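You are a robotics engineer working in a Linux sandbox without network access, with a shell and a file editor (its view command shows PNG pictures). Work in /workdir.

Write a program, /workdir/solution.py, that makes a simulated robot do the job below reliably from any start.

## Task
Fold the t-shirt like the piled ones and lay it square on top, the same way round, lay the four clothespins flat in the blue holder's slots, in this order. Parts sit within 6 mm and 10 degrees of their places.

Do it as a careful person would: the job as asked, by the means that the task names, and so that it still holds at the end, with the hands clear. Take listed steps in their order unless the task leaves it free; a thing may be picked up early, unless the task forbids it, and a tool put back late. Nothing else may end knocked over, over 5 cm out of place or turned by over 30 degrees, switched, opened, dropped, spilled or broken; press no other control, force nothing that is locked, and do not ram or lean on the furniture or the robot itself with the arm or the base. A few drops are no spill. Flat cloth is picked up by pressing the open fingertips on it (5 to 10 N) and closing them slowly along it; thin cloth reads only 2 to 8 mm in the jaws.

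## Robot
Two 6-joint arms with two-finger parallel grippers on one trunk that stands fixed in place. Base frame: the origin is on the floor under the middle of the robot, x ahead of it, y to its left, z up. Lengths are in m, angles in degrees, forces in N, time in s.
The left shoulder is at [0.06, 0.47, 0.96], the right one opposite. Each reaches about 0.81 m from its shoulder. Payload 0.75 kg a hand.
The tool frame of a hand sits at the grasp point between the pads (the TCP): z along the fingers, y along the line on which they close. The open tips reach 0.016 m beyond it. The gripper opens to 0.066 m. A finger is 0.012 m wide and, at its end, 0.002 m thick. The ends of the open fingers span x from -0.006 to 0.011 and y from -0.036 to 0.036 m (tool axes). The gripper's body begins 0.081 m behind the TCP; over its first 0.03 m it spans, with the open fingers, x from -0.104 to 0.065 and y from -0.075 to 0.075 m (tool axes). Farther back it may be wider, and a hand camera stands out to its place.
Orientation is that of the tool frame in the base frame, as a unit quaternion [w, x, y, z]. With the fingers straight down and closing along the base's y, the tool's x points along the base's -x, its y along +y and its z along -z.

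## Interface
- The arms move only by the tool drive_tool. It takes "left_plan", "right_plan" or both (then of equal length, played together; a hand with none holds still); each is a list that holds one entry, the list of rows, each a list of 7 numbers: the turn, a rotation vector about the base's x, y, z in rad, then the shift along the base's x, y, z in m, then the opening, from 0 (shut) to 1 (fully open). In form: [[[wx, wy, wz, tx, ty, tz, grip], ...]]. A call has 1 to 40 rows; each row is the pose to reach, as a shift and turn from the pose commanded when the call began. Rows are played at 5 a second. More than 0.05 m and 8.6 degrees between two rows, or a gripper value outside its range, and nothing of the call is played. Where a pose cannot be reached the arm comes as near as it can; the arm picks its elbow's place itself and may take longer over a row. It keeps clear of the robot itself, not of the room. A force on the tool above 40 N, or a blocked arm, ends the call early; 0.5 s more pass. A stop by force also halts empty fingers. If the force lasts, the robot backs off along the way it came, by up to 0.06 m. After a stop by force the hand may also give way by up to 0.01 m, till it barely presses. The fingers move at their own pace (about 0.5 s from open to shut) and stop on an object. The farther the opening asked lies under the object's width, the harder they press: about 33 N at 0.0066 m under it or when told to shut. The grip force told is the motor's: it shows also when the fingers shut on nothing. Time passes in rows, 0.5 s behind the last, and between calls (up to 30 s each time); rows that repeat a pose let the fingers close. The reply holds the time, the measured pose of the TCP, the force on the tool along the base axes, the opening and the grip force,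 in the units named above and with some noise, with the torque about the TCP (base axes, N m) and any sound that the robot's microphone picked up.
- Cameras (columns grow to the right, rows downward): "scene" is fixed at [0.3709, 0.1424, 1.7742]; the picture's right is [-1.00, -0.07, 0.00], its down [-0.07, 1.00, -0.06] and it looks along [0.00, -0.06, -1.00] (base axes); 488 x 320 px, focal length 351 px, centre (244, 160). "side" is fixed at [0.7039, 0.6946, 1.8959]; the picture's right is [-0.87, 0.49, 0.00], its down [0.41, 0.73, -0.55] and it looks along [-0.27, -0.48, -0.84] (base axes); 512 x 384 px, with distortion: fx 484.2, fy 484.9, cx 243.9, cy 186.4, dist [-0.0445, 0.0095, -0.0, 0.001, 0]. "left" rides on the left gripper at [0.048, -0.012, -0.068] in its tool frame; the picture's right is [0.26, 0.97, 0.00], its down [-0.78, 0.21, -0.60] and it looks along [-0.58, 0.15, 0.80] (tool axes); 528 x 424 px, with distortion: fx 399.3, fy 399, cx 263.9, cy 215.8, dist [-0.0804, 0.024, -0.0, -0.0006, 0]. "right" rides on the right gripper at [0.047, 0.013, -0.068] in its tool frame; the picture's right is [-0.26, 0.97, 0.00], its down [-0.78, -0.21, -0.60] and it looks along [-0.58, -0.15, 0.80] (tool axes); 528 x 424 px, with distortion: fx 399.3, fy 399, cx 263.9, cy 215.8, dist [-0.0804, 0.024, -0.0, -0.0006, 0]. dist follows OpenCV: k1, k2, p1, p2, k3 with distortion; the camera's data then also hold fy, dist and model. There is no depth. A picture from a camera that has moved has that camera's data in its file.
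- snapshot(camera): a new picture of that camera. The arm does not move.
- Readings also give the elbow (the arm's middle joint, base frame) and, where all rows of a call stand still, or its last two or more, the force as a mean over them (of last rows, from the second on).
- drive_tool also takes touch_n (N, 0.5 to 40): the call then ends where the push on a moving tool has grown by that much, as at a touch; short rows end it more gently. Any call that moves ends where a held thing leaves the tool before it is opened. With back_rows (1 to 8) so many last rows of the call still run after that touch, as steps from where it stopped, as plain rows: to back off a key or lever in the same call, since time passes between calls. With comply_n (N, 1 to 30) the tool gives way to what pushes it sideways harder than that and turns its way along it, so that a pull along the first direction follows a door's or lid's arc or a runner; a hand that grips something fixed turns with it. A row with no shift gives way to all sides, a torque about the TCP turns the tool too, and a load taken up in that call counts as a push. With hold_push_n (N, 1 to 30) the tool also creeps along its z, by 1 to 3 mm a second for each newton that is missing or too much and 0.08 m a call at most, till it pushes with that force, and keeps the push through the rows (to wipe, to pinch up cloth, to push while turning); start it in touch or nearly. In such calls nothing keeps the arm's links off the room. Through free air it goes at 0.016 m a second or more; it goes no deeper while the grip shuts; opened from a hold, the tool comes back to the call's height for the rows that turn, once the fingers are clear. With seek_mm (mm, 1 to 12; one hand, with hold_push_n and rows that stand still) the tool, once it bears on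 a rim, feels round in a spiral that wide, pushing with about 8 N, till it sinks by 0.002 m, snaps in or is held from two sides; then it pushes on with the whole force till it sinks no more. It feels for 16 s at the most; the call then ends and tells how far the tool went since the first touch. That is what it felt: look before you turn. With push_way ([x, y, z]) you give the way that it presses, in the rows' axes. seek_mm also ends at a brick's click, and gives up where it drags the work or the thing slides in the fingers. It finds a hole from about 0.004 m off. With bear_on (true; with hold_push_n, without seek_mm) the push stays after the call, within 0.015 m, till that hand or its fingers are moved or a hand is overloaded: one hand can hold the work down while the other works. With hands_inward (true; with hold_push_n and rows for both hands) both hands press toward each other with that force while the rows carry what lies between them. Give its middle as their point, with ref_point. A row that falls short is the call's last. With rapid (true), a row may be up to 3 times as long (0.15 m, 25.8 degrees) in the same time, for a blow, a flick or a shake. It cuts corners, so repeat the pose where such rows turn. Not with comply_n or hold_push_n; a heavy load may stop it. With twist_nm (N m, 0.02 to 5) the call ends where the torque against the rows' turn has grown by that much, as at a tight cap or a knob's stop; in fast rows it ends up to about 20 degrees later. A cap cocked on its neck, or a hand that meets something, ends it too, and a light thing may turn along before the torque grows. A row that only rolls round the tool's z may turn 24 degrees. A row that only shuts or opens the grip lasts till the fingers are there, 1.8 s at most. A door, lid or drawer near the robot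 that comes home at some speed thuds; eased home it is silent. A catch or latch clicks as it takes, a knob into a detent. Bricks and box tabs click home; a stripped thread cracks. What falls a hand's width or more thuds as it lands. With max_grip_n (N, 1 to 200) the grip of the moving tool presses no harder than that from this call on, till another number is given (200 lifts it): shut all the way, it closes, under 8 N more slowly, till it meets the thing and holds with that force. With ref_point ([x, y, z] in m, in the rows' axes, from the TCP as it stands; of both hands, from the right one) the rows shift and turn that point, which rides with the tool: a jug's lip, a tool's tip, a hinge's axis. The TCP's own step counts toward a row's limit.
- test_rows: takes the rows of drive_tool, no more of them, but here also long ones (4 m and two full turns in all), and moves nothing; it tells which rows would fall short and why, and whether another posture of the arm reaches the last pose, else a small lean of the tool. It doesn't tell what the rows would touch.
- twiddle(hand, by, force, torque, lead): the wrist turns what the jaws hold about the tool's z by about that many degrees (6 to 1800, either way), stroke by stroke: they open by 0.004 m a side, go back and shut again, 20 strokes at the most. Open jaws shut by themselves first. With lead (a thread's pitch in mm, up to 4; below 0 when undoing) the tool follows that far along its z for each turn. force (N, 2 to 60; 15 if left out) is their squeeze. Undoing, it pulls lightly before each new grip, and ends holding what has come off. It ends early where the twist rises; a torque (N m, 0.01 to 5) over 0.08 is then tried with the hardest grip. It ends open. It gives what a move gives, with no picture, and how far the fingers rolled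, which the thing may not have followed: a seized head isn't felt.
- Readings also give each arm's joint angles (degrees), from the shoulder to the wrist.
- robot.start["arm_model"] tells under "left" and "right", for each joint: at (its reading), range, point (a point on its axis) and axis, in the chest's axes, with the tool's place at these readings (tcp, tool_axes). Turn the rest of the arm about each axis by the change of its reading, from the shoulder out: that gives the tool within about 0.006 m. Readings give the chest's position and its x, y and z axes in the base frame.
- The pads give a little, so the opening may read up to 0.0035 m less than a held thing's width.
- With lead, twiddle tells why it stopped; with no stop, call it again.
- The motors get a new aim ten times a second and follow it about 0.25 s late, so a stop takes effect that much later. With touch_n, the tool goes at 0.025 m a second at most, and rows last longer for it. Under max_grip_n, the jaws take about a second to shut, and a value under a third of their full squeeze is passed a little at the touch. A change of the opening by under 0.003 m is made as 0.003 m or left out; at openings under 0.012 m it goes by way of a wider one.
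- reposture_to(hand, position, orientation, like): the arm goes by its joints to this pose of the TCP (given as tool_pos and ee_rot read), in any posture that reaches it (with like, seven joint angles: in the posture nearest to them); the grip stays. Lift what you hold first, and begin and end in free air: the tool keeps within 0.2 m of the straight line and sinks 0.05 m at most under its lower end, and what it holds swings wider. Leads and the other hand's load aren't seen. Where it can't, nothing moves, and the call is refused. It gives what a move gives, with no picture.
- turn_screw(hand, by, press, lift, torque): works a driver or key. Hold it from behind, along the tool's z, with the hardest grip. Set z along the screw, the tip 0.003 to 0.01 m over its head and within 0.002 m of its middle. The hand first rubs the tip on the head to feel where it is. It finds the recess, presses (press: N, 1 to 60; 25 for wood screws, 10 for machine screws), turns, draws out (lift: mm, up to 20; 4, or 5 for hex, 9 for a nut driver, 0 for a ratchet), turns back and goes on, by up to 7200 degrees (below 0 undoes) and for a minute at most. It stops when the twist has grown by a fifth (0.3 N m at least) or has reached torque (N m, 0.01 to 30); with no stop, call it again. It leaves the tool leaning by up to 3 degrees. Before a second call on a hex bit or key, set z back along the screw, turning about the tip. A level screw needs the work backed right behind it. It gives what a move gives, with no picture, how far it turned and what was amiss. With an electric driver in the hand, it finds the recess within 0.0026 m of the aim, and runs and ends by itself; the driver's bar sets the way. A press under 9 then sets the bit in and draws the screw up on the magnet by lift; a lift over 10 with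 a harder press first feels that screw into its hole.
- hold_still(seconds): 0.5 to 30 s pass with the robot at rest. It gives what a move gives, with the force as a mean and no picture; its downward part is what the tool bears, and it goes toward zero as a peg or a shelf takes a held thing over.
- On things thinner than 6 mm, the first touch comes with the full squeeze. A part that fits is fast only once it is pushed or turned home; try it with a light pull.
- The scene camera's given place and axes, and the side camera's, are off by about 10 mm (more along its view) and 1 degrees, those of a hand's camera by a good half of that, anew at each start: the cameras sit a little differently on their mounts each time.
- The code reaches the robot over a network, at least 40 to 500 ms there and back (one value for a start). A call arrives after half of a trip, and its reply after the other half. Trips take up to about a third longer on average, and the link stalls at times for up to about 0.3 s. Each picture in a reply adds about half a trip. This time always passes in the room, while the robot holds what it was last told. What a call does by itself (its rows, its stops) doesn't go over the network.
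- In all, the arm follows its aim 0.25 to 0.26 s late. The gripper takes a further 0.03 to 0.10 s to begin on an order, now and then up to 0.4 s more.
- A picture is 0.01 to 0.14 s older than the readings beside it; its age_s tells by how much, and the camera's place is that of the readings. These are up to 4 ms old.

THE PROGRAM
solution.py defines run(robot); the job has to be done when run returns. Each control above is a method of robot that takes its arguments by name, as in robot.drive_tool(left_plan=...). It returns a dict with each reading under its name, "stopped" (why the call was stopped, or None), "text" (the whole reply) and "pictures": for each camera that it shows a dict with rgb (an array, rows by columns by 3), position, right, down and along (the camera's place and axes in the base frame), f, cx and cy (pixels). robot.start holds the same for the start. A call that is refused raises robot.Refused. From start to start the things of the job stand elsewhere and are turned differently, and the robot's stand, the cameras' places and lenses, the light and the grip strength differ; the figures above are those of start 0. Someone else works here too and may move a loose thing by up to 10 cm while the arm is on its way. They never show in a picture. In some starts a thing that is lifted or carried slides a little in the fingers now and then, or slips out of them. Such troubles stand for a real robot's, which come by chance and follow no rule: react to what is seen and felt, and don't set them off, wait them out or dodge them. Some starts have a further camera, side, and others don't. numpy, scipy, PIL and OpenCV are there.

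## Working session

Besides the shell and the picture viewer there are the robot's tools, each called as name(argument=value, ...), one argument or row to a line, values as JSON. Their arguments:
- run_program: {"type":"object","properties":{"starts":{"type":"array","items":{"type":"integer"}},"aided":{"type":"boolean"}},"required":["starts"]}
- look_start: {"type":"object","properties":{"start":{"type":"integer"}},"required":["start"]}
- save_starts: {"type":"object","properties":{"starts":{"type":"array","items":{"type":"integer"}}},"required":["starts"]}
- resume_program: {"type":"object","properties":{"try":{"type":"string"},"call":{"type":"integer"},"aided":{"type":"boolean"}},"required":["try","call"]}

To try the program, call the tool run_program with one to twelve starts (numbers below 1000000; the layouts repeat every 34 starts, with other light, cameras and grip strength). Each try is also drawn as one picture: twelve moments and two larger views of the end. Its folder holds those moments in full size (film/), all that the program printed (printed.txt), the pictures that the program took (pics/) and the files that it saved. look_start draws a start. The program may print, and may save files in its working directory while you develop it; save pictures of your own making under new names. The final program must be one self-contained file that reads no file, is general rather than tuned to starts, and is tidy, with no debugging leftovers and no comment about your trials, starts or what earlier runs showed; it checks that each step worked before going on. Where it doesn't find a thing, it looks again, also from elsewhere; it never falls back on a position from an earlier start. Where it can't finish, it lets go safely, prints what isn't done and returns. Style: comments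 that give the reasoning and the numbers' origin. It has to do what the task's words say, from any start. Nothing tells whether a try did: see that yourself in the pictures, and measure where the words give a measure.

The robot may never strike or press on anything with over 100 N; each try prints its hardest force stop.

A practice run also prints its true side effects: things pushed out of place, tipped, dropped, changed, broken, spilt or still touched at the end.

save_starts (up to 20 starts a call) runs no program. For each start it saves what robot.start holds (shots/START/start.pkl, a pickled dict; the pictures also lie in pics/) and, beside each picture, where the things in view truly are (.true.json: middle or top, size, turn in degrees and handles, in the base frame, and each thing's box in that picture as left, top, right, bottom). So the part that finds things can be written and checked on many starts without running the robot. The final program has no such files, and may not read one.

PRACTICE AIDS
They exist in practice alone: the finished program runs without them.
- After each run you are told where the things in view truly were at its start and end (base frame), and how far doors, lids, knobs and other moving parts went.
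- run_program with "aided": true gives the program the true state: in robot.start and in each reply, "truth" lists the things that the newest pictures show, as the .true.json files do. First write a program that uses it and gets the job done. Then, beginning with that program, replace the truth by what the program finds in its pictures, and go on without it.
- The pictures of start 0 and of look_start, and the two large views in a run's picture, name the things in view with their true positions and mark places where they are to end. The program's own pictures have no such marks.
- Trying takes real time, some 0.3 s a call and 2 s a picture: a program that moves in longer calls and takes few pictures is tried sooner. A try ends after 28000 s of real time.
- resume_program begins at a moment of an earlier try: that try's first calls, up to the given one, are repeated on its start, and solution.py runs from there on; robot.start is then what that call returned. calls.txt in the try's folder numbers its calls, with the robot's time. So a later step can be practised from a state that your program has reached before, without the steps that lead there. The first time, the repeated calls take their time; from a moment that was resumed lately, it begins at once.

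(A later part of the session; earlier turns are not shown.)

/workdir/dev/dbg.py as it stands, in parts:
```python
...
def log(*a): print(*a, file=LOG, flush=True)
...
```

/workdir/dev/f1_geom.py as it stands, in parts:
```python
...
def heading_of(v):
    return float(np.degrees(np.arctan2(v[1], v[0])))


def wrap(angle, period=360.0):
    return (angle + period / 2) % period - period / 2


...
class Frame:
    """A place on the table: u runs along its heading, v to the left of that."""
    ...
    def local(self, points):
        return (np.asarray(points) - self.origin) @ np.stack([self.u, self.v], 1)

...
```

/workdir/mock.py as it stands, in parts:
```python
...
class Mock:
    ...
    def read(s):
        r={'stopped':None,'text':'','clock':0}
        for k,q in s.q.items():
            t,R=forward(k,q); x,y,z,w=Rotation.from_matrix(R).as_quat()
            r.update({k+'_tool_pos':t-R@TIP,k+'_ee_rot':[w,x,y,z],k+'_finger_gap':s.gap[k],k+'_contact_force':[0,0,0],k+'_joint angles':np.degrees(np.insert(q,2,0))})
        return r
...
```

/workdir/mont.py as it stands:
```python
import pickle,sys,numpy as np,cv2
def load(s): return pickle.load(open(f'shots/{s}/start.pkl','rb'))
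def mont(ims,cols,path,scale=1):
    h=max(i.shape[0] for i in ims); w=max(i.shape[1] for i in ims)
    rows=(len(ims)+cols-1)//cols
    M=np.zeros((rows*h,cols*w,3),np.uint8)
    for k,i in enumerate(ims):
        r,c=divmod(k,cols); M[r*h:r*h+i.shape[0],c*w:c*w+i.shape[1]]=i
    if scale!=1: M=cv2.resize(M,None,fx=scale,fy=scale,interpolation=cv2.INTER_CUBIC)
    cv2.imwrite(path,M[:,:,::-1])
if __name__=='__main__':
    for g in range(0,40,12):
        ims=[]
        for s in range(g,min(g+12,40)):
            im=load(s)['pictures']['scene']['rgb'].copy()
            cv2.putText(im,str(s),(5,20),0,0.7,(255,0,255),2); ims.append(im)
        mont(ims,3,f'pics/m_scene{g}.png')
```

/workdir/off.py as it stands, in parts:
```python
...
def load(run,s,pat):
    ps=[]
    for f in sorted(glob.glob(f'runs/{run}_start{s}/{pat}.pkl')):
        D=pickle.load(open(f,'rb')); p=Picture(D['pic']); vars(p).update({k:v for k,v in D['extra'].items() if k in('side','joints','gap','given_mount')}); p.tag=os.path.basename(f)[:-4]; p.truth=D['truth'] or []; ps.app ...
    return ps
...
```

View /workdir/pics/b.png

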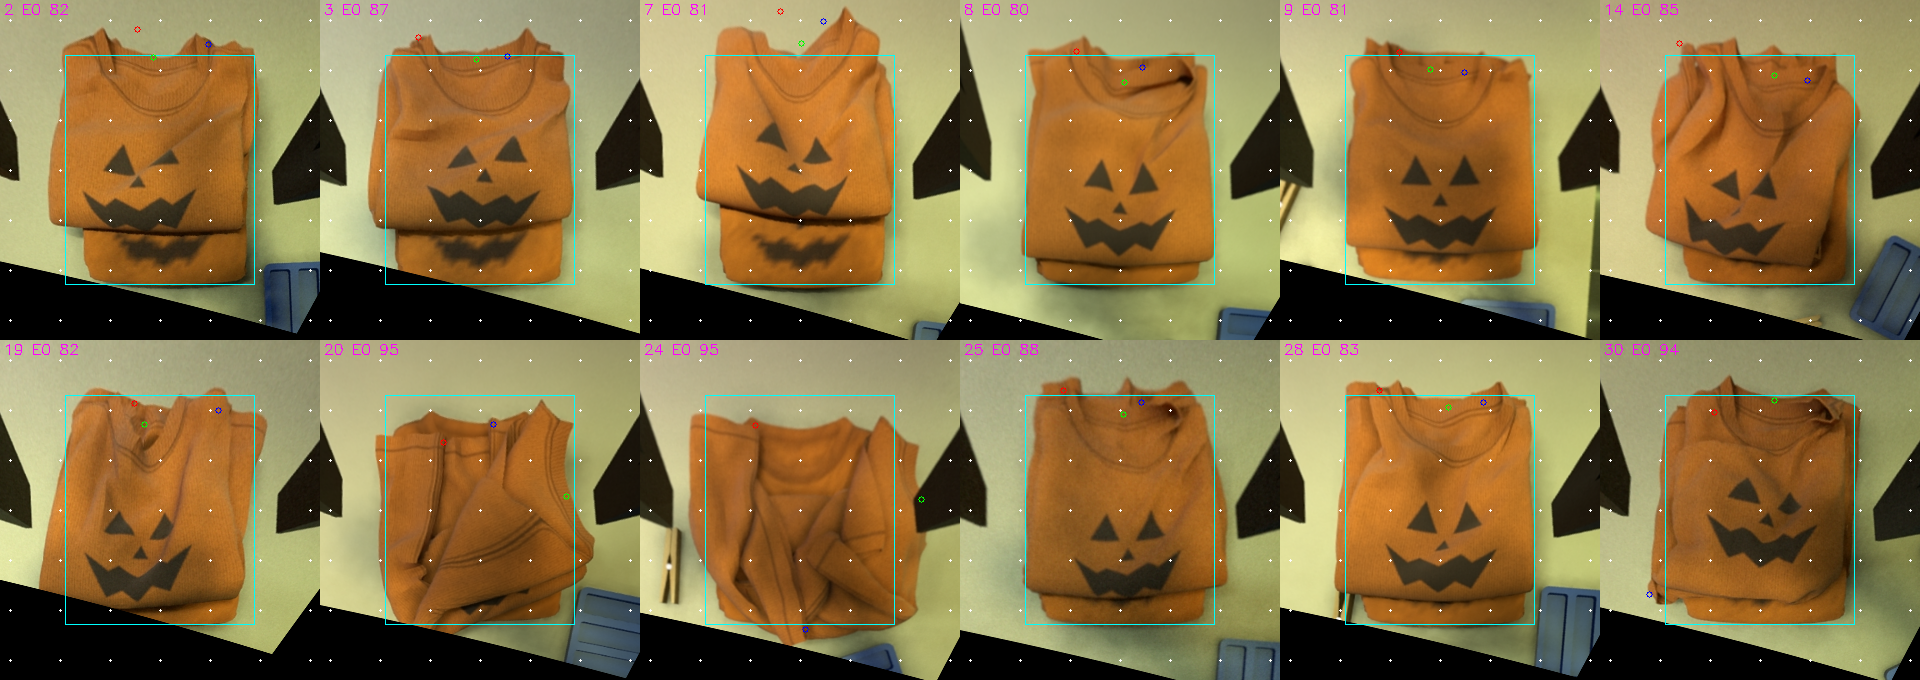

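View /workdir/pics/a.png

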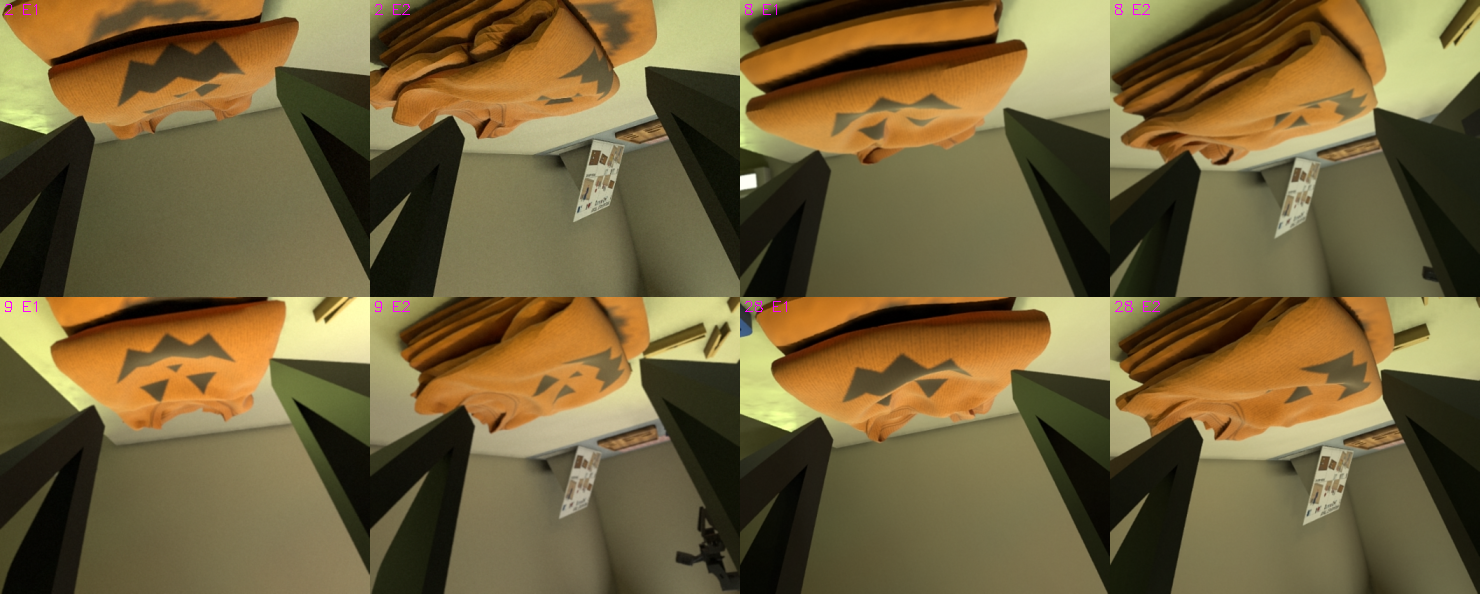

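```bash
cd /workdir; for s in 2 3 7 14 19 20 24 28; do echo "-- $s"; sed -n '/== B/,$p' runs/028_start$s/log.txt | grep -E "^pile|push|SHORT" | cut -c1-175; done
```

```text
-- 2
pile (-69.7, 70.1, 0.8) [(-14.6, -5.2, 0.8), (-4.7, -2.9, -2.2)]
  push ('left', -70, 0.066, array([ 0.13, -0.67, -0.73]), 0.025)
pile (-64.1, 53.6, 5.0) [(-15.8, -4.2, 0.6), (-4.6, 0.3, -1.4)]
  push ('left', -54, 0.066, array([ 0.19, -0.65, -0.73]), 0.045)
pile (-46.6, 22.3, 9.5) [(-16.5, -4.9, 1.1), (-4.3, 3.7, -0.9)]
  push ('right', -27, 0.066, array([ 0.51, -0.1 , -0.85]), 0.05)
pile (21.3, 9.1, 15.4) [(-18.5, -4.7, 2.2), (-6.1, 4.8, -0.8)]
  push None
-- 3
pile (-23.7, 96.4, 0.5) [(-3.7, -7.4, -0.1), (8.1, 0.5, -2.1)]
  push ('left', -72, 0.066, array([ 0.33, -0.6 , -0.73]), 0.02)
   SHORT left 0.04 [ 0.545 -0.053  0.757] stopped in row 2 (left hand): the force on the tool changed by as much as was asked; the c []
   SHORT left 0.021 [0.32 0.49 1.02]  []
pile (-25.1, 94.7, 0.5) [(-2.3, -5.7, -0.0), (9.5, 2.1, -2.0)]
  push ('left', -80, 0.066, array([ 0.32, -0.6 , -0.73]), 0.01)
   SHORT left 0.027 [ 0.551 -0.042  0.757] stopped in row 2 (left hand): the force on the tool changed by as much as was asked; the c []
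pile (-24.4, 96.0, 0.2) [(-3.0, -7.0, 0.3), (8.8, 0.9, -1.7)]
  push ('left', -80, 0.066, array([ 0.32, -0.6 , -0.73]), 0.01)
   SHORT left 0.025 [ 0.551 -0.04   0.757] stopped in row 3 (left hand): the force on the tool changed by as much as was asked; the c []
pile (-25.1, 96.3, 0.2) [(-2.3, -7.3, 0.2), (9.5, 0.6, -1.8)]
  push ('left', -80, 0.066, array([ 0.32, -0.6 , -0.73]), 0.01)
   SHORT left 0.03 [ 0.551 -0.04   0.757] stopped in row 2 (left hand): the force on the tool changed by as much as was asked; the c []
   SHORT left 0.02 [0.32 0.49 1.02]  []
pile (-24.8, 95.5, 0.6) [(-2.6, -6.6, -0.1), (9.2, 1.3, -2.1)]
  push ('left', -72, 0.066, array([ 0.33, -0.6 , -0.73]), 0.02)
   SHORT left 0.038 [ 0.544 -0.054  0.757] stopped in row 2 (left hand): the force on the tool changed by as much as was asked; the c []
   SHORT left 0.02 [0.32 0.49 1.02]  []
pile (-25.1, 94.5, 0.4) [(-2.3, -5.6, 0.0), (9.5, 2.3, -2.0)]
  push ('left', -80, 0.066, array([ 0.32, -0.6 , -0.73]), 0.01)
   SHORT left 0.028 [ 0.551 -0.042  0.757] stopped in row 2 (left hand): the force on the tool changed by as much as was asked; the c []
   SHORT left 0.021 [0.32 0.49 1.02]  []
pile (-24.8, 96.2, 0.3) [(-2.6, -7.2, 0.1), (9.2, 0.7, -1.9)]
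  push ('left', -80, 0.066, array([ 0.32, -0.6 , -0.73]), 0.01)
pile (-24.2, 83.4, 4.5) [(-3.0, -5.9, -0.1), (7.4, -1.3, -3.1)]
  push ('right', -57, 0.03, array([ 0.48, -0.13, -0.87]), 0.085)
-- 7
pile (-137.3, 135.8, -1.7) [(-2.8, 0.1, 3.3), (10.7, 7.2, 0.3)]
  push ('left', -85, 0.066, array([ 0.18, -0.66, -0.73]), 0.015)
   SHORT left 0.02 [0.32 0.49 1.02]  []
pile (-137.1, 114.0, -1.4) [(-3.1, 0.8, 3.9), (10.6, 9.8, 1.9)]
  push ('right', -35, 0.03, array([ 0.49,  0.09, -0.87]), 0.17500000000000002)
pile (18.1, 17.5, 8.5) [(-3.5, 1.7, 7.1), (5.2, 11.9, 3.1)]
  push None
-- 14
pile (-102.1, 94.8, -0.9) [(-1.1, -4.5, -0.2), (8.1, -6.6, -2.2)]
  push ('left', -56, 0.066, array([ 0.17, -0.66, -0.73]), 0.055)
   SHORT left 0.041 [ 0.515 -0.013  0.754] stopped in row 3 (left hand): the force on the tool changed by as much as was asked; the c []
pile (-96.4, 90.4, -6.7) [(-6.9, -1.0, 5.6), (2.5, -2.1, 3.6)]
  push ('right', -47, 0.03, array([ 0.48,  0.11, -0.87]), 0.13)
   SHORT right 0.024 [ 0.51  -0.027  0.753]  []
pile (18.9, 10.1, 4.2) [(-4.9, -3.7, 1.7), (4.1, 1.4, -1.3)]
  push None
-- 19
pile (-42.1, 107.2, -4.5) [(-4.1, -6.4, 5.5), (4.5, -3.0, 2.5)]
  push ('left', -74, 0.03, array([ 0.5 , -0.54, -0.68]), 0.025)
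   SHORT left 0.02 [0.32 0.49 1.02]  []
pile (-42.3, 82.2, -5.9) [(-3.1, -8.8, 5.8), (5.6, -4.2, 2.8)]
  push ('left', -39, 0.066, array([ 0.35, -0.58, -0.73]), 0.015)
   SHORT left 0.019 [ 0.546 -0.054  0.757] stopped in row 3 (left hand): the force on the tool changed by as much as was asked; the c []
pile (-43.0, 80.8, -5.5) [(-2.6, -7.3, 5.4), (6.2, -2.8, 2.4)]
  push ('left', -41, 0.03, array([ 0.51, -0.53, -0.68]), 0.02)
pile (-41.2, 70.6, -1.8) [(-3.3, -8.5, 6.8), (3.8, -6.9, 3.8)]
  push ('right', -38, 0.03, array([ 0.48, -0.13, -0.87]), 0.07)
pile (-5.2, 7.0, 3.2) [(-2.5, -7.4, 7.8), (0.5, -1.1, 5.8)]
-- 20
pile (-71.9, 115.0, 5.7) [(6.8, -6.1, -6.0), (18.7, -7.5, -8.0)]
  push ('right', 24, 0.066, array([ 0.49,  0.1 , -0.87]), 0.035)
pile (-42.6, 135.8, 9.0) [(7.3, -8.1, -5.3), (12.7, -12.1, -8.3)]
  push ('left', -72, 0.066, array([ 0.26, -0.63, -0.73]), 0.045)
pile (-35.1, 93.4, 15.9) [(8.0, -1.8, -6.2), (12.1, 1.1, -7.2)]
  push ('right', -68, 0.03, array([ 0.47, -0.17, -0.87]), 0.1)
pile (19.6, -6.3, 21.1) [(7.7, 2.3, -1.4), (8.1, 3.2, -2.4)]
  push ('right', 134, 0.03, array([ 0.23,  0.44, -0.87]), 0.02)
pile (8.7, 6.7, 26.2) [(9.5, 2.1, -5.5), (9.9, -1.4, -6.5)]
-- 24
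pile (-25.1, 44.8, 2.1) [(16.3, 6.3, -3.0), (27.9, 11.2, -5.0)]
  push ('right', -56, 0.066, array([ 0.21, -0.28, -0.94]), 0.055)
pile (3.2, -11.8, 4.0) [(17.4, -1.8, -4.9), (29.2, 3.6, -6.9)]
-- 28
pile (-92.9, 118.3, 1.0) [(-1.4, -3.8, -0.1), (8.6, -1.6, -2.1)]
  push ('right', 22, 0.066, array([ 0.5 ,  0.05, -0.87]), 0.02)
pile (-73.3, 131.1, 3.7) [(-2.6, -3.9, -0.9), (4.5, -2.1, -3.9)]
  push ('left', -63, 0.03, array([ 0.35, -0.65, -0.68]), 0.065)
pile (-52.1, 78.2, 12.1) [(-5.2, -6.5, 2.8), (4.5, 1.9, -0.2)]
  push ('left', -61, 0.03, array([ 0.44, -0.59, -0.68]), 0.015)
   SHORT left 0.028 [ 0.555 -0.058  0.757] stopped in row 2 (left hand): the force on the tool changed by as much as was asked; the c []
pile (-50.7, 77.2, 14.0) [(-6.5, -5.1, 0.8), (3.4, 3.0, -2.2)]
  push ('left', -50, 0.066, array([ 0.29, -0.62, -0.73]), 0.01)
   SHORT left 0.021 [0.32 0.49 1.02]  []
pile (-50.3, 72.4, 17.1) [(-5.1, -5.4, 1.8), (4.7, 0.2, -1.2)]
  push ('right', -50, 0.03, array([ 0.46, -0.18, -0.87]), 0.05)
pile (-19.6, 33.0, 21.5) [(-2.0, -5.8, 1.4), (5.3, -3.2, -0.6)]
  push ('right', -59, 0.03, array([ 0.47, -0.14, -0.87]), 0.04)
pile (5.6, 0.7, 25.8) [(-2.5, -5.5, 1.0), (3.2, -4.8, -2.0)]
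```

```bash
cd /workdir; sed -n '/== H/,/== E/p' runs/028_start9/log.txt | cut -c1-210
```

```text
== H
  pic H0 left
  edge -1.0
pinch True t=316.2 l tip=[12.5 -3.2 10.6] z=[ 0.17 -0.57 -0.8 ] q=[  28.   26.  135.  105.   26. -158.] F=[ 2.1 -1.3  0.5] gap=0.0037 
  pic H1 right
  edge -10.5
pinch True t=322.8 r tip=[1.6 7.2 6.4] z=[ 0.12  0.59 -0.8 ] q=[ 60.  49.  81.  37.  17. -64.] F=[-3.3 -3.9  7.3] gap=0.003 
>> Htop [(11, -26, 260), (-5, 27, 255), (168, -44, 16), (166, 66, 17), (262, 13, 2)] 0.34 263
top t=327.7 l tip=[  0.8  75.2 245.3] z=[ 0.01 -0.57 -0.82] q=[ 29. -14. 124.  34.  56. -74.] F=[-0.2  0.8 -3.6] gap=0.0033 
top t=327.7 r tip=[  1.8 -69.5 246.4] z=[-0.01  0.58 -0.81] q=[ 61.  28.  68.  21.  53. -39.] F=[4.1 5.6 0.3] gap=0.0026 
>> Hdown [(234, -44, 44), (235, 46, 19), (171, -45, 11), (167, 67, 9), (261, 13, 2)] 0.28 52
down t=332.9 l tip=[210.8  73.7  26.5] z=[ 0.02 -0.58 -0.81] q=[  16.   41.   93.   48.   46. -106.] F=[-4.6  0.3  1.3] gap=0.0033 
down t=332.9 r tip=[212.6 -75.7  31.5] z=[ 0.25  0.67 -0.7 ] q=[ 46.  63.  51.  36.  27. -68.] F=[-0.4  2.   2.5] gap=0.0026 
   SHORT right 0.024 [ 0.32 -0.49  1.02]  []
== T
  pic T0 left
  fit (-1.4, 6.9, 3.0) [226. 189.] 0.64 [0.457 0.161] 4.3
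  pic T1 left
  fit (-20.6, -17.1, -36.0) [231. 195.] 0.63 [0.48  0.167] 131.0
   SHORT left 0.021 [0.466 0.157 0.84 ]  []
  pic T2 left
  fit (-11.6, -5.2, -4.2) [232. 190.] 0.66 [0.469 0.157] 162.8
== M
  pic M0 right
  pic M1 right
  fit (-0.8, -0.4, 0.1) [221. 183.] 0.72 [ 0.507 -0.197] 3.3
   SHORT right 0.025 [ 0.488 -0.171  0.84 ]  []
  pic M2 right
  pic M3 right
  fit (3.8, -3.3, 0.4) [221. 183.] 0.72 [ 0.48  -0.172] 3.7
== Y
  pic Y0 left
  fit (3.3, -1.0, -1.8) [449. 186.] 0.34 [0.371 0.189] 160.9
  pic Y1 left
  edge -2.5
pinch True t=445.7 l tip=[52.9  2.  10.5] z=[ 0.05 -0.61 -0.79] q=[  16.   35.  112.   65.   38. -144.] F=[-5.3  1.4 10. ] gap=0.0048 
  pic Y2 right
  edge 7.0
pinch True t=452.2 r tip=[54.5  7.9 10.6] z=[ 0.41  0.47 -0.78] q=[ 63.  57.  64. -23.  22.  13.] F=[-4.3 -5.9  6.9] gap=0.0067 
>> Yhung [(-165, 47, 266), (-143, -28, 267), (-151, 54, 189), (-144, -59, 197), (-164, 10, 261)] 0.08 280
hung t=461.4 l tip=[-145.2   78.3  261. ] z=[ 0.04 -0.57 -0.82] q=[ 61.  35.  53.  15.  59. -28.] F=[ 5.4 -9.5  0.8] gap=0.0033 
hung t=461.4 r tip=[-145.9  -71.6  260. ] z=[-0.03  0.57 -0.82] q=[ 19.  -9. 116.  36.  66. -88.] F=[ 2.5  1.5 -0.6] gap=0.0063 
>> Ylaid [(53, 53, 80), (81, -26, 76), (22, 55, 65), (21, -55, 63), (59, 13, 76)] 0.21 91
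laid t=468.9 l tip=[71.8 80.  68.4] z=[ 0.39 -0.67 -0.63] q=[ 47.  63.  48.  28.  21. -53.] F=[-0.1 -1.2  2.1] gap=0.0033 
laid t=468.9 r tip=[ 71.4 -69.6  65.1] z=[-0.04  0.57 -0.82] q=[  13.   44.   76.   39.   60. -102.] F=[-5.7 -0.6  2. ] gap=0.0063 
   SHORT left 0.029 [0.32 0.49 1.02]  []
== E
```

```bash
cd /workdir; ls old; ls runs | sed 's/_start.*//' | uniq -c | tail -9; grep -n "def return_pile" -A14 old/dev02[2-6]/f7_cloth.py 2>/dev/null | cut -c1-190 | head -60; cat dev/y4.py dev/y5.py | cut -c1-200
```

```text
dev018
dev022
dev024
dev025
dev027
dev028
      4 020
     10 021
     12 022
      4 023
     12 024
     12 025
      1 026
     12 027
     12 028
VARIANTS = {2: dict(pile_push=10), 7: dict(kind=(0.046, 17, 0.022, 0.015)), 9: dict(back=0.045), 4: dict(inset=0.02, pile_push=5), 8: dict(lay=1.1), 30: dict(kind=(0.06, 20, 0.022, 0.02)), 24: dict(sp
MAP = []
def mark(job, tag, F):
    robot = job.right.robot
    if tag == 'holder':
        HT = thing('blue holder')
        if HT: HT = tf(HT[0]); log('holder', err(F, HT, 180), [(err(tf(t), HT.shifted(0, 0, 90), 180), t['centre'][2]) for t in thing('clothespin') if apart(t['centre'], HT.origin) < 0.08])
        return
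    fixed(robot, 'side', tag); report(F, tag)
    if not thing('orange t-shirt'): fixed(robot, 'scene', tag + 's'); report(F, tag)
    show(job.left, tag, F); show(job.right, tag, F)
_pinch = pinch
def pinch(arm, edge, inward, *a):
    ok = _pinch(arm, edge, inward, *a); show(arm, f'pinch {ok}', frame_at(edge, inward)); return ok
_edge = Picture.cloth_edge
def cloth_edge(self, near, inward, h):
    e = _edge(self, near, inward, h); log('  edge', None if e is None else round(1000 * frame_at(near, inward).local(e)[0], 1)); return e
Picture.cloth_edge = cloth_edge
_fit = fit_outline
def fit_outline(ps, kind, frame, polygon, *a, **k):
    f = _fit(ps, kind, frame, polygon, *a, **k); log('  fit', kind, err(f, frame), (np.ptp(f.outline, axis=0) * 1000).round(), round(f.support, 2), f.origin[:2].round(3), round(f.yaw, 1)); return f
_pick = Pins.pick
def pick(self, pin, *a):
    m = _pick(self, pin, *a); log('pick', pin.origin[:2].round(3), m if m is None else (m * 1000).round(1), self.right.gap); return m
Pins.pick = pick
def true_pile():
    t = thing('folded orange t-shirt'); return tf(max(t, key=lambda t: t['centre'][2])).shifted(0, 0, 90) if t else None
@guarded
def run(robot):
    V.update(VARIANTS.get(start_id(robot), {})); log(V)
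    rd = dict(robot.start); L, R = Arm(robot, 'left', rd), Arm(robot, 'right', rd); T = true_frame(robot.start['truth'])
    stage('C'); S = survey_shirt(robot, L, R); log('shirt', err(S, T), np.degrees(L.offsets).round(1), np.degrees(R.offsets).round(1))
    stage('S'); P, H, pins = survey_table(R, S); log('pile', err(P, true_pile(), 180), P.yaw, len(pins))
    F, K = Folding(L, R, S, P, H), Pins(R, S, H, pins)
    stage('K'); K.clear_away(F.work_areas(), P); R.park(); R.send([[0] * 6 + [1]], max_grip_n=200)
    try:
        stage('L'); F.fold_side(S, 1); report(S, 'left')
        stage('D'); S1 = F.bring_in_right_cuff(S); report(S1, 'drag')
        stage('R'); F.fold_side(S1, -1); report(S1, 'right')
        stage('H'); B = F.fold_hem(*F.bring_in_strip(S1))
        stage('T'); B = F.turn_round(B)
        stage('M'); G = F.laying_place(); F.move_pile(G, PILE_TOP); log('pile', err(F.pile, G), err(F.pile, true_pile(), 180))
        stage('Y'); F.lay_on_pile(B)
        stage('E'); F.move_pile(P, PILE_TOP + 0.02)
        report(F.pile, 'end'); log('pile', err(true_pile(), P, 180))
    except Unfinished as e:
        log('UNFINISHED', e); print(e)
        for a in (L, R): a.set_gap(0.04); a.park()
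V = {}
def mark(*a): pass
def piles(R, P, tag):
    R.rise(0.14); R.view(P(-0.04, 0, PILE_TOP), 0.36, 20, -20)
    t = sorted(thing('folded orange t-shirt'), key=lambda t: -t['centre'][2]); f = [tf(x).shifted(0, 0, 90) for x in t]
    log('>>', tag, 'top vs goal', err(f[0], P, 180), 'low vs top', err(f[1], f[0], 180) if len(f) > 1 else None)
    return frame_at(f[0].origin, P.yaw + wrap(f[0].yaw - P.yaw, 180))
@guarded
def run(robot):
    rd = dict(robot.start); L, R = Arm(robot, 'left', rd), Arm(robot, 'right', rd)
    push = {2: 6, 3: 4, 8: 10, 25: 15}[start_id(robot)]
    stage('C'); S = survey_shirt(robot, L, R)
    P = tf(max([t for t in robot.start['truth'] if t['name'] == 'folded orange t-shirt'], key=lambda t: t['centre'][2])).shifted(0, 0, 90); P.yaw = wrap(P.yaw)
    stage('M'); P0 = P = piles(R, P, 'start')
    G = Frame(0.57, -0.2, P.yaw); y = R.away(P.origin)
    slide(R, [frame_at(P.origin, y), frame_at(G.origin, y)], PILE_TOP, push); P = piles(R, G, 'drawn')
    G = frame_at(P.origin, P.yaw - 150)
    slide(R, [frame_at(P.origin, 100), frame_at(P.origin, -50)], PILE_TOP, push); P = piles(R, G, 'turned')
    G = frame_at(P.origin, P.yaw + 150)
    slide(R, [frame_at(P.origin, -50), frame_at(P.origin, 100)], PILE_TOP, push); P = piles(R, G, 'back')
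    slide(R, [frame_at(P.origin, y), frame_at(P0.origin, y + P0.yaw - P.yaw)], PILE_TOP, push); P = piles(R, P0, 'home')
```

```bash
cd /workdir; grep -n "def move_pile" -A16 old/dev025/f7_cloth.py | cut -c1-170; for r in 024 025; do for d in runs/${r}_start*; do echo -n "$d: "; sed -n '/== E/,$p' $d/log.txt | grep -E "^>>|^pile|fit" | cut -c1-130 | tr '\n' '|' | cut -c1-330; echo; done; done
```

```text
292:    def move_pile(self, goal, height):
293-        """Slide the pile to a place by a press on its top, as near its middle as the arm reaches."""
294-        right = self.right
295-        for _ in range(TRIES):
296-            self.pile = measure_pile(right, self.pile)
297-            if apart(goal.origin, self.pile.origin) < 0.02:
298-                return
299-            yaw = right.away((self.pile.origin + goal.origin) / 2)
300-            beyond = max(right.distance(goal.origin), right.distance(self.pile.origin), 0.71) - 0.71
301-            slide(right, [frame_at(at.origin, yaw).shifted(-beyond, 0) for at in (self.pile, goal)], height, V["pile_push"])
302-            self.pile = frame_at(goal.origin, self.pile.yaw)
303-
304-    def corner_pose(self, arm, frame, u, half, height, roll, lean):
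305-        """A hand on a side of the bundle, rolled to follow a flip of `roll` degrees away from the robot."""
306-        side = -MIRROR[arm.side]
307-        return arm.reaching(frame(u, side * half, height),
308-                            tool_axes(frame.yaw + 180 + side * max(roll, SKEW), lean, frame.yaw - side * 65))
runs/024_start14:   fit cloth (1.1, 1.5, np.float64(-0.3)) [221. 183.] 0.41 [ 0.574 -0.07 ] -6.2|  fit cloth (-19.7, 23.7, np.float64(-3.5)) [221. 183.] 0.43 [ 0.638 -0.159] -9.7|  fit cloth (-13.8, 12.2, np.float64(-1.2)) [221. 183.] 0.4 [ 0.643 -0.17 ] -10.9|>> end [(76, 97, 49), (23, -28, 45), (2, 8, 63), (-17, -28, 52), (87, 8, 43)] 0.27 86|p

runs/024_start18:   fit cloth (-1.3, 1.8, np.float64(-0.6)) [221. 183.] 0.81 [ 0.514 -0.074] -24.4|  fit cloth (-23.6, 1.7, np.float64(-7.0)) [221. 183.] 0.5 [ 0.565 -0.085] -31.5|  fit cloth (-24.0, -2.7, np.float64(1.5)) [221. 183.] 0.52 [ 0.564 -0.086] -30.0|  fit cloth (-22.5, -1.8, np.float64(1.9)) [221. 183.] 0.51 [ 0.565 -0.086] -28.1|>> e

runs/024_start19:   fit cloth (1.4, 5.4, np.float64(-3.2)) [221. 183.] 0.49 [ 0.605 -0.09 ] 21.1|  fit cloth (-12.0, 30.7, np.float64(-9.0)) [221. 183.] 0.38 [ 0.666 -0.146] 12.2|  fit cloth (-14.0, 26.7, np.float64(-2.3)) [221. 183.] 0.4 [ 0.669 -0.147] 9.8|  fit cloth (-16.5, 24.0, np.float64(-2.4)) [221. 183.] 0.36 [ 0.668 -0.15 ] 7.5|>> end [

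runs/024_start2:   fit cloth (-2.2, 1.7, np.float64(-2.5)) [221. 183.] 0.32 [ 0.592 -0.051] 6.7|  fit cloth (-11.2, 19.0, np.float64(0.9)) [221. 183.] 0.39 [ 0.645 -0.114] 7.6|  fit cloth (-9.7, 17.2, np.float64(-1.5)) [221. 183.] 0.33 [ 0.647 -0.116] 6.1|>> end [(96, 87, 42), (12, -43, 50), (20, 25, 67), (-16, -24, 57), (79, 0, 43)] 0.26 91|pil

runs/024_start24:   fit cloth (-0.9, 2.9, np.float64(-1.0)) [221. 183.] 0.4 [ 0.509 -0.148] 3.4|  fit cloth (-13.3, 33.0, np.float64(-4.8)) [221. 183.] 0.31 [ 0.511 -0.17 ] -1.4|  fit cloth (-16.2, 32.5, np.float64(-1.3)) [221. 183.] 0.31 [ 0.511 -0.17 ] -2.7|  fit cloth (-16.8, 32.5, np.float64(-0.3)) [221. 183.] 0.32 [ 0.511 -0.169] -3.1|>> end

runs/024_start25:   fit cloth (-2.3, 1.9, np.float64(-0.2)) [221. 183.] 0.58 [ 0.541 -0.115] 2.3|  fit cloth (-16.8, 23.9, np.float64(-5.0)) [221. 183.] 0.44 [ 0.638 -0.209] -2.6|  fit cloth (-18.6, 21.4, np.float64(-0.5)) [221. 183.] 0.41 [ 0.638 -0.21 ] -3.1|  fit cloth (-15.4, 17.5, np.float64(-2.7)) [221. 183.] 0.36 [ 0.641 -0.214] -5.8|>> en

runs/024_start3:   fit cloth (-3.4, -2.1, np.float64(1.2)) [221. 183.] 0.57 [ 0.567 -0.126] 17.4|  fit cloth (-3.9, 22.8, np.float64(-1.2)) [221. 183.] 0.58 [ 0.607 -0.186] 16.2|  fit cloth (-3.8, 23.3, np.float64(-0.2)) [221. 183.] 0.52 [ 0.607 -0.185] 16.0|  fit cloth (-4.3, 22.6, np.float64(-0.4)) [221. 183.] 0.53 [ 0.607 -0.186] 15.6|>> end 

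runs/024_start30:   fit cloth (-0.4, 1.5, np.float64(-1.2)) [221. 183.] 0.66 [ 0.537 -0.084] -15.6|  fit cloth (-18.0, 12.9, np.float64(-1.1)) [221. 183.] 0.6 [ 0.573 -0.121] -16.7|  fit cloth (-14.3, 11.2, np.float64(-0.3)) [221. 183.] 0.53 [ 0.576 -0.123] -17.0|>> end [(95, 60, 46), (0, -3, 47), (20, 3, 77), (0, -10, 60), (80, 4, 43)] 0.24 87|p

runs/024_start4:   fit cloth (-1.4, 7.1, np.float64(-1.7)) [221. 183.] 0.34 [ 0.535 -0.126] 6.5|  fit cloth (-53.6, 70.4, np.float64(-42.6)) [221. 183.] 0.07 [ 0.555 -0.158] -36.1|  fit cloth (-85.8, 6.5, np.float64(2.9)) [221. 183.] 0.14 [ 0.551 -0.166] -33.2|  fit cloth (-15.1, 3.6, np.float64(-2.4)) [221. 183.] 0.23 [ 0.605 -0.211] -35.5|>> e

runs/024_start7:   fit cloth (-0.4, 1.1, np.float64(-1.1)) [221. 183.] 0.51 [ 0.58  -0.082] 4.7|  fit cloth (13.8, -0.8, np.float64(-41.5)) [221. 183.] 0.12 [ 0.743 -0.203] -36.8|>> end [(-190, 86, 43), (-203, -21, 47), (-49, 23, 9), (-81, -26, 39), (-30, 13, 14)] 0.27 114|pile (-136.6, 131.6, np.float64(0.5))|

runs/024_start8:   fit cloth (-0.3, -0.4, np.float64(-0.6)) [221. 183.] 0.49 [ 0.547 -0.14 ] 5.2|  fit cloth (-19.7, 22.2, np.float64(-7.3)) [221. 183.] 0.39 [ 0.647 -0.218] -2.1|  fit cloth (-21.1, 17.1, np.float64(-1.9)) [221. 183.] 0.45 [ 0.648 -0.221] -4.0|  fit cloth (-21.0, 16.0, np.float64(-0.1)) [221. 183.] 0.47 [ 0.649 -0.221] -4.1|>> e

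runs/024_start9:   fit cloth (-0.4, 4.5, np.float64(-1.0)) [221. 183.] 0.49 [ 0.492 -0.161] 2.7|  fit cloth (-5.8, 23.0, np.float64(-0.4)) [221. 183.] 0.53 [ 0.502 -0.175] 2.3|  fit cloth (-5.9, 12.7, np.float64(0.7)) [221. 183.] 0.57 [ 0.503 -0.185] 3.0|>> end [(92, 52, 43), (-17, -73, 53), (17, 21, 65), (-37, -44, 69), (74, -14, 43)] 0.24 89|p

runs/025_start18: 
runs/025_start24: 
runs/025_start25: 
runs/025_start4: 
runs/025_start41: 
runs/025_start47: 
runs/025_start49: 
runs/025_start55: 
runs/025_start56: 
runs/025_start57: 
runs/025_start8: 
runs/025_start9: 
```

```bash
cd /workdir; cat > t.py <<'E'
exec(open('off.py').read())
for s in (2,3,8,9,14,18,19,24,25,30):
    d=f'runs/024_start{s}'; print('--',s)
    for f in sorted(glob.glob(d+'/E[0-9].pkl'))[::2]:
        D=pickle.load(open(f,'rb')); T=D['truth'] or []
        pl=sorted([t for t in T if t['name']=='folded orange t-shirt'],key=lambda t:-t['centre'][2]); sh=[t for t in T if t['name']=='orange t-shirt']
        if not pl or not sh: continue
        F=Frame(*pl[0]['centre'][:2],wrap(pl[0]['yaw']+90,180))
        print(f[-6:-4],F.origin[:2].round(3),round(F.yaw),'shirt',(F.local(np.array(sh[0]['centre']))*1000).round(),'neck',(F.local(np.array(sh[0]['neck']))*1000).round(),'low',[(F.local(np.array(t['centre']))*1000).round() for t in pl[1:]])
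E
python3 t.py
```

```text
-- 2
E0 [ 0.6 -0.1] 13 shirt [-19.  22.] neck [68. -4.] low [array([ 6., 10.])]
E2 [ 0.6 -0.1] 13 shirt [-14.  16.] neck [ 75. -12.] low [array([7., 9.])]
E4 [ 0.6 -0.1] 13 shirt [-12.  14.] neck [ 77. -15.] low [array([7., 9.])]
-- 3
E0 [ 0.6 -0.1] 15 shirt [-14. -12.] neck [78. -1.] low [array([14.,  6.])]
E2 [ 0.6 -0.2] 15 shirt [-13. -24.] neck [ 82. -16.] low [array([14.,  7.])]
E4 [ 0.6 -0.2] 15 shirt [-14. -27.] neck [ 84. -20.] low [array([13.,  7.])]
E6 [ 0.6 -0.2] 15 shirt [-12. -29.] neck [ 85. -21.] low [array([13.,  7.])]
-- 8
E0 [ 0.5 -0.1] 6 shirt [-21.   9.] neck [68. -8.] low [array([ 28., -12.])]
E2 [ 0.6 -0.2] 6 shirt [-13.   2.] neck [ 80. -15.] low [array([ 29., -11.])]
E4 [ 0.6 -0.2] 6 shirt [-10.   0.] neck [ 84. -21.] low [array([ 29., -12.])]
E6 [ 0.6 -0.2] 6 shirt [-7. -2.] neck [ 85. -23.] low [array([ 28., -11.])]
-- 9
E0 [ 0.5 -0.2] 4 shirt [-22.  14.] neck [68.  1.] low [array([12.,  4.])]
E2 [ 0.5 -0.2] 4 shirt [-20.  10.] neck [75. -7.] low [array([12.,  5.])]
E4 [ 0.5 -0.2] 4 shirt [-21.   7.] neck [ 75. -11.] low [array([12.,  6.])]
-- 14
E0 [ 0.6 -0.1] -6 shirt [-23.  26.] neck [82.  3.] low [array([14., -5.])]
E2 [ 0.6 -0.2] -6 shirt [-15.  19.] neck [89. -1.] low [array([14., -5.])]
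E4 [ 0.6 -0.2] -6 shirt [-13.  17.] neck [90. -2.] low [array([14., -5.])]
-- 18
E0 [ 0.5 -0.1] -24 shirt [-17.  -1.] neck [ 62. -15.] low [array([8., 8.])]
E2 [ 0.6 -0.1] -25 shirt [-12.   1.] neck [ 81. -16.] low [array([8., 8.])]
E4 [ 0.6 -0.1] -25 shirt [-9.  1.] neck [ 81. -16.] low [array([8., 7.])]
E6 [ 0.6 -0.1] -26 shirt [-6.  1.] neck [ 83. -13.] low [array([9., 8.])]
-- 19
E0 [ 0.6 -0.1] 24 shirt [-20.  21.] neck [72.  5.] low [array([11.,  2.])]
E2 [ 0.6 -0.1] 25 shirt [-13.   1.] neck [ 93. -40.] low [array([9., 1.])]
E4 [ 0.6 -0.1] 25 shirt [-11.  -4.] neck [ 97. -56.] low [array([9., 1.])]
E6 [ 0.6 -0.1] 25 shirt [-9. -8.] neck [ 99. -67.] low [array([9., 1.])]
-- 24
E0 [ 0.5 -0.1] 4 shirt [-23.  20.] neck [69.  1.] low [array([14.,  0.])]
E2 [ 0.5 -0.1] 4 shirt [-19.   3.] neck [ 84. -32.] low [array([14.,  0.])]
E4 [ 0.5 -0.1] 4 shirt [-18.   0.] neck [ 85. -43.] low [array([14.,  0.])]
E6 [ 0.5 -0.1] 4 shirt [-18.  -1.] neck [ 85. -48.] low [array([14.,  0.])]
-- 25
E0 [ 0.5 -0.1] 2 shirt [-29.  12.] neck [60. -2.] low [array([10.,  5.])]
E2 [ 0.6 -0.2] 2 shirt [-21.   3.] neck [ 78. -15.] low [array([9., 5.])]
E4 [ 0.6 -0.2] 2 shirt [-17.   1.] neck [ 85. -20.] low [array([9., 5.])]
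E6 [ 0.6 -0.2] 2 shirt [-14.  -4.] neck [ 88. -23.] low [array([9., 5.])]
-- 30
E0 [ 0.5 -0.1] -14 shirt [-16.  17.] neck [74. -0.] low [array([11.,  1.])]
E2 [ 0.6 -0.1] -15 shirt [-11.  17.] neck [80.  1.] low [array([11.,  2.])]
E4 [ 0.6 -0.1] -15 shirt [-10.  17.] neck [80.  1.] low [array([11.,  3.])]
```

```bash
cd /workdir; cat off.py; cat > t.py <<'E'
exec(open('off.py').read())
import re
for s in (2,3,7,8,9,14,19,20,24,25,28,30):
    d=f'runs/028_start{s}'; L=open(d+'/log.txt').read()
    out=[]
    for st,nx in (('W','H'),('Y','E')):
        sec=L.split('== '+st+'\n')[1].split('== '+nx)[0]
        fits=re.findall(r'fit .*\[ *([-\d.]+) +([-\d.]+) *\] ([-\d.]+)\n',sec); pics=re.findall(r'pic (\w+)',sec)
        x,y,yaw=map(float,fits[-1]); D=pickle.load(open(f'{d}/{pics[-1] if st=="W" else pics[0]}.pkl','rb'))
        sh=[t for t in D['truth'] if t['name']=='orange t-shirt'][0]; F=Frame(x,y,yaw)
        out.append((st,round(yaw),'neck',(F.local(np.array(sh['neck']))*1000).round()))
        if st=='W':
            h=Frame(*map(float,fits[-2])); out.append(('hem',round(h.yaw),'axis',round(heading_of(F.origin-h.origin),1),[(h.local(np.array(c))*1000).round() for c in sh['own_corners'][:2]]))
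    print(s,*out, re.findall(r'>> Htop.*(\([^(]*\))\]',L))
E
python3 t.py | sed 's/array//g'; H=0.15 W=0.14 RES=0.0009 Z=0.02 C=6 python3 rect.py 028 T0 2 3 7 8 9 14 19 20 24 25 28 30
```

```text
"""offline helpers: load saved hand pictures, recalibrate"""
import pickle,sys,glob,os,time
for f in sorted(glob.glob('dev/f[1-8]*.py')): exec(open(f).read())
np.set_printoptions(suppress=True,linewidth=170,precision=1,legacy='1.25')
from mont import mont
def load(run,s,pat):
    ps=[]
    for f in sorted(glob.glob(f'runs/{run}_start{s}/{pat}.pkl')):
        D=pickle.load(open(f,'rb')); p=Picture(D['pic']); vars(p).update({k:v for k,v in D['extra'].items() if k in('side','joints','gap','given_mount')}); p.tag=os.path.basename(f)[:-4]; p.truth=D['truth'] or []; ps.append(p)
    return ps
def tf(t): return Frame(*t['centre'][:2],t['yaw'])
def err(a,b,per=360): return None if a is None or b is None else (*(b.local(a.origin)*1000).round().astype(int).tolist(),round(float(wrap(a.yaw-b.yaw,per)),1))
def true_frame(truth):
    sh=[t for t in truth if t['name']=='orange t-shirt'][0]; oc=np.array(sh['own_corners']); o=(oc[0]+oc[1])/2
    return Frame(o[0],o[1],heading_of(np.array(sh['neck'])-o))
def things(p,name): return sorted([t for t in p.truth if t['name']==name],key=lambda t:-t['centre'][2])
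def recal(run,s):
    ps=load(run,s,'C*'); rd={'left_finger_gap':.06,'right_finger_gap':.06}; L,R=Arm(None,'left',rd),Arm(None,'right',rd); T=true_frame(ps[0].truth)
    S,m=calibrate([L,R],ps,T.shifted(0.02,0.05,1)); return L,R,S,T,m

def placed(arms,ps):
    for p in ps:
        a=[x for x in arms if x.side==p.side][0]; p.place,p.axes=a.camera_at(p.joints); p.hidden=finger_mask(p,a.mount,p.gap)
    return ps
def masks(p):
    k=p.kinds; m=np.stack([k['wood']*255,k['table']*120+k['cloth']*135,k['holder']*255],-1).astype(np.uint8); m[p.hidden]=p.rgb[p.hidden]//2+70; return m
2 ('W', -1, 'neck', ([ 5., -2.])) ('hem', 4, 'axis', 2.2, [([ 15., -26.]), ([18., 34.])]) ('Y', 168, 'neck', ([ 0., -5.])) ['(251, -12, 2)']
3 ('W', -1, 'neck', ([5., 0.])) ('hem', 2, 'axis', 1.0, [([ 14., -33.]), ([14., 30.])]) ('Y', 163, 'neck', ([-2.,  6.])) ['(260, 20, 2)']
7 ('W', -1, 'neck', ([7., 3.])) ('hem', 3, 'axis', 1.1, [([ 16., -29.]), ([ 4., 31.])]) ('Y', 169, 'neck', ([-0., -3.])) ['(255, 6, 2)']
8 ('W', 2, 'neck', ([3., 1.])) ('hem', 5, 'axis', 3.0, [([ 12., -27.]), ([14., 34.])]) ('Y', 168, 'neck', ([ 5., 11.])) ['(262, 24, 2)']
9 ('W', 0, 'neck', ([ 4., -2.])) ('hem', 2, 'axis', 1.2, [([ 14., -17.]), ([15., 21.])]) ('Y', 161, 'neck', ([-0.,  3.])) ['(262, 13, 2)']
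14 ('W', 0, 'neck', ([6., 2.])) ('hem', 4, 'axis', 2.8, [([ 15., -36.]), ([11., 31.])]) ('Y', 168, 'neck', ([ 2., 23.])) ['(261, 34, 2)']
19 ('W', -1, 'neck', ([6., 2.])) ('hem', 3, 'axis', 1.5, [([ 16., -25.]), ([10., 39.])]) ('Y', 192, 'neck', ([98., -5.])) ['(260, -3, 2)']
20 ('W', 3, 'neck', ([ 3., -0.])) ('hem', 4, 'axis', 4.5, [([ 15., -31.]), ([ 9., 42.])]) ('Y', 190, 'neck', ([110.,  11.])) ['(265, 30, 2)']
24 ('W', -2, 'neck', ([3., 0.])) ('hem', 0, 'axis', 0.1, [([  8., -31.]), ([10., 22.])]) ('Y', 191, 'neck', ([102.,   8.])) ['(255, 27, 2)']
25 ('W', 1, 'neck', ([3., 1.])) ('hem', 1, 'axis', 1.5, [([ 14., -26.]), ([ 6., 31.])]) ('Y', 166, 'neck', ([1., 6.])) ['(248, 15, 2)']
28 ('W', -2, 'neck', ([5., 2.])) ('hem', 4, 'axis', 1.1, [([ 13., -34.]), ([ 7., 32.])]) ('Y', 169, 'neck', ([1., 8.])) ['(257, 27, 2)']
30 ('W', 1, 'neck', ([5., 5.])) ('hem', 2, 'axis', 2.0, [([ 13., -25.]), ([ 9., 20.])]) ('Y', 166, 'neck', ([2., 6.])) ['(258, 35, 2)']
```

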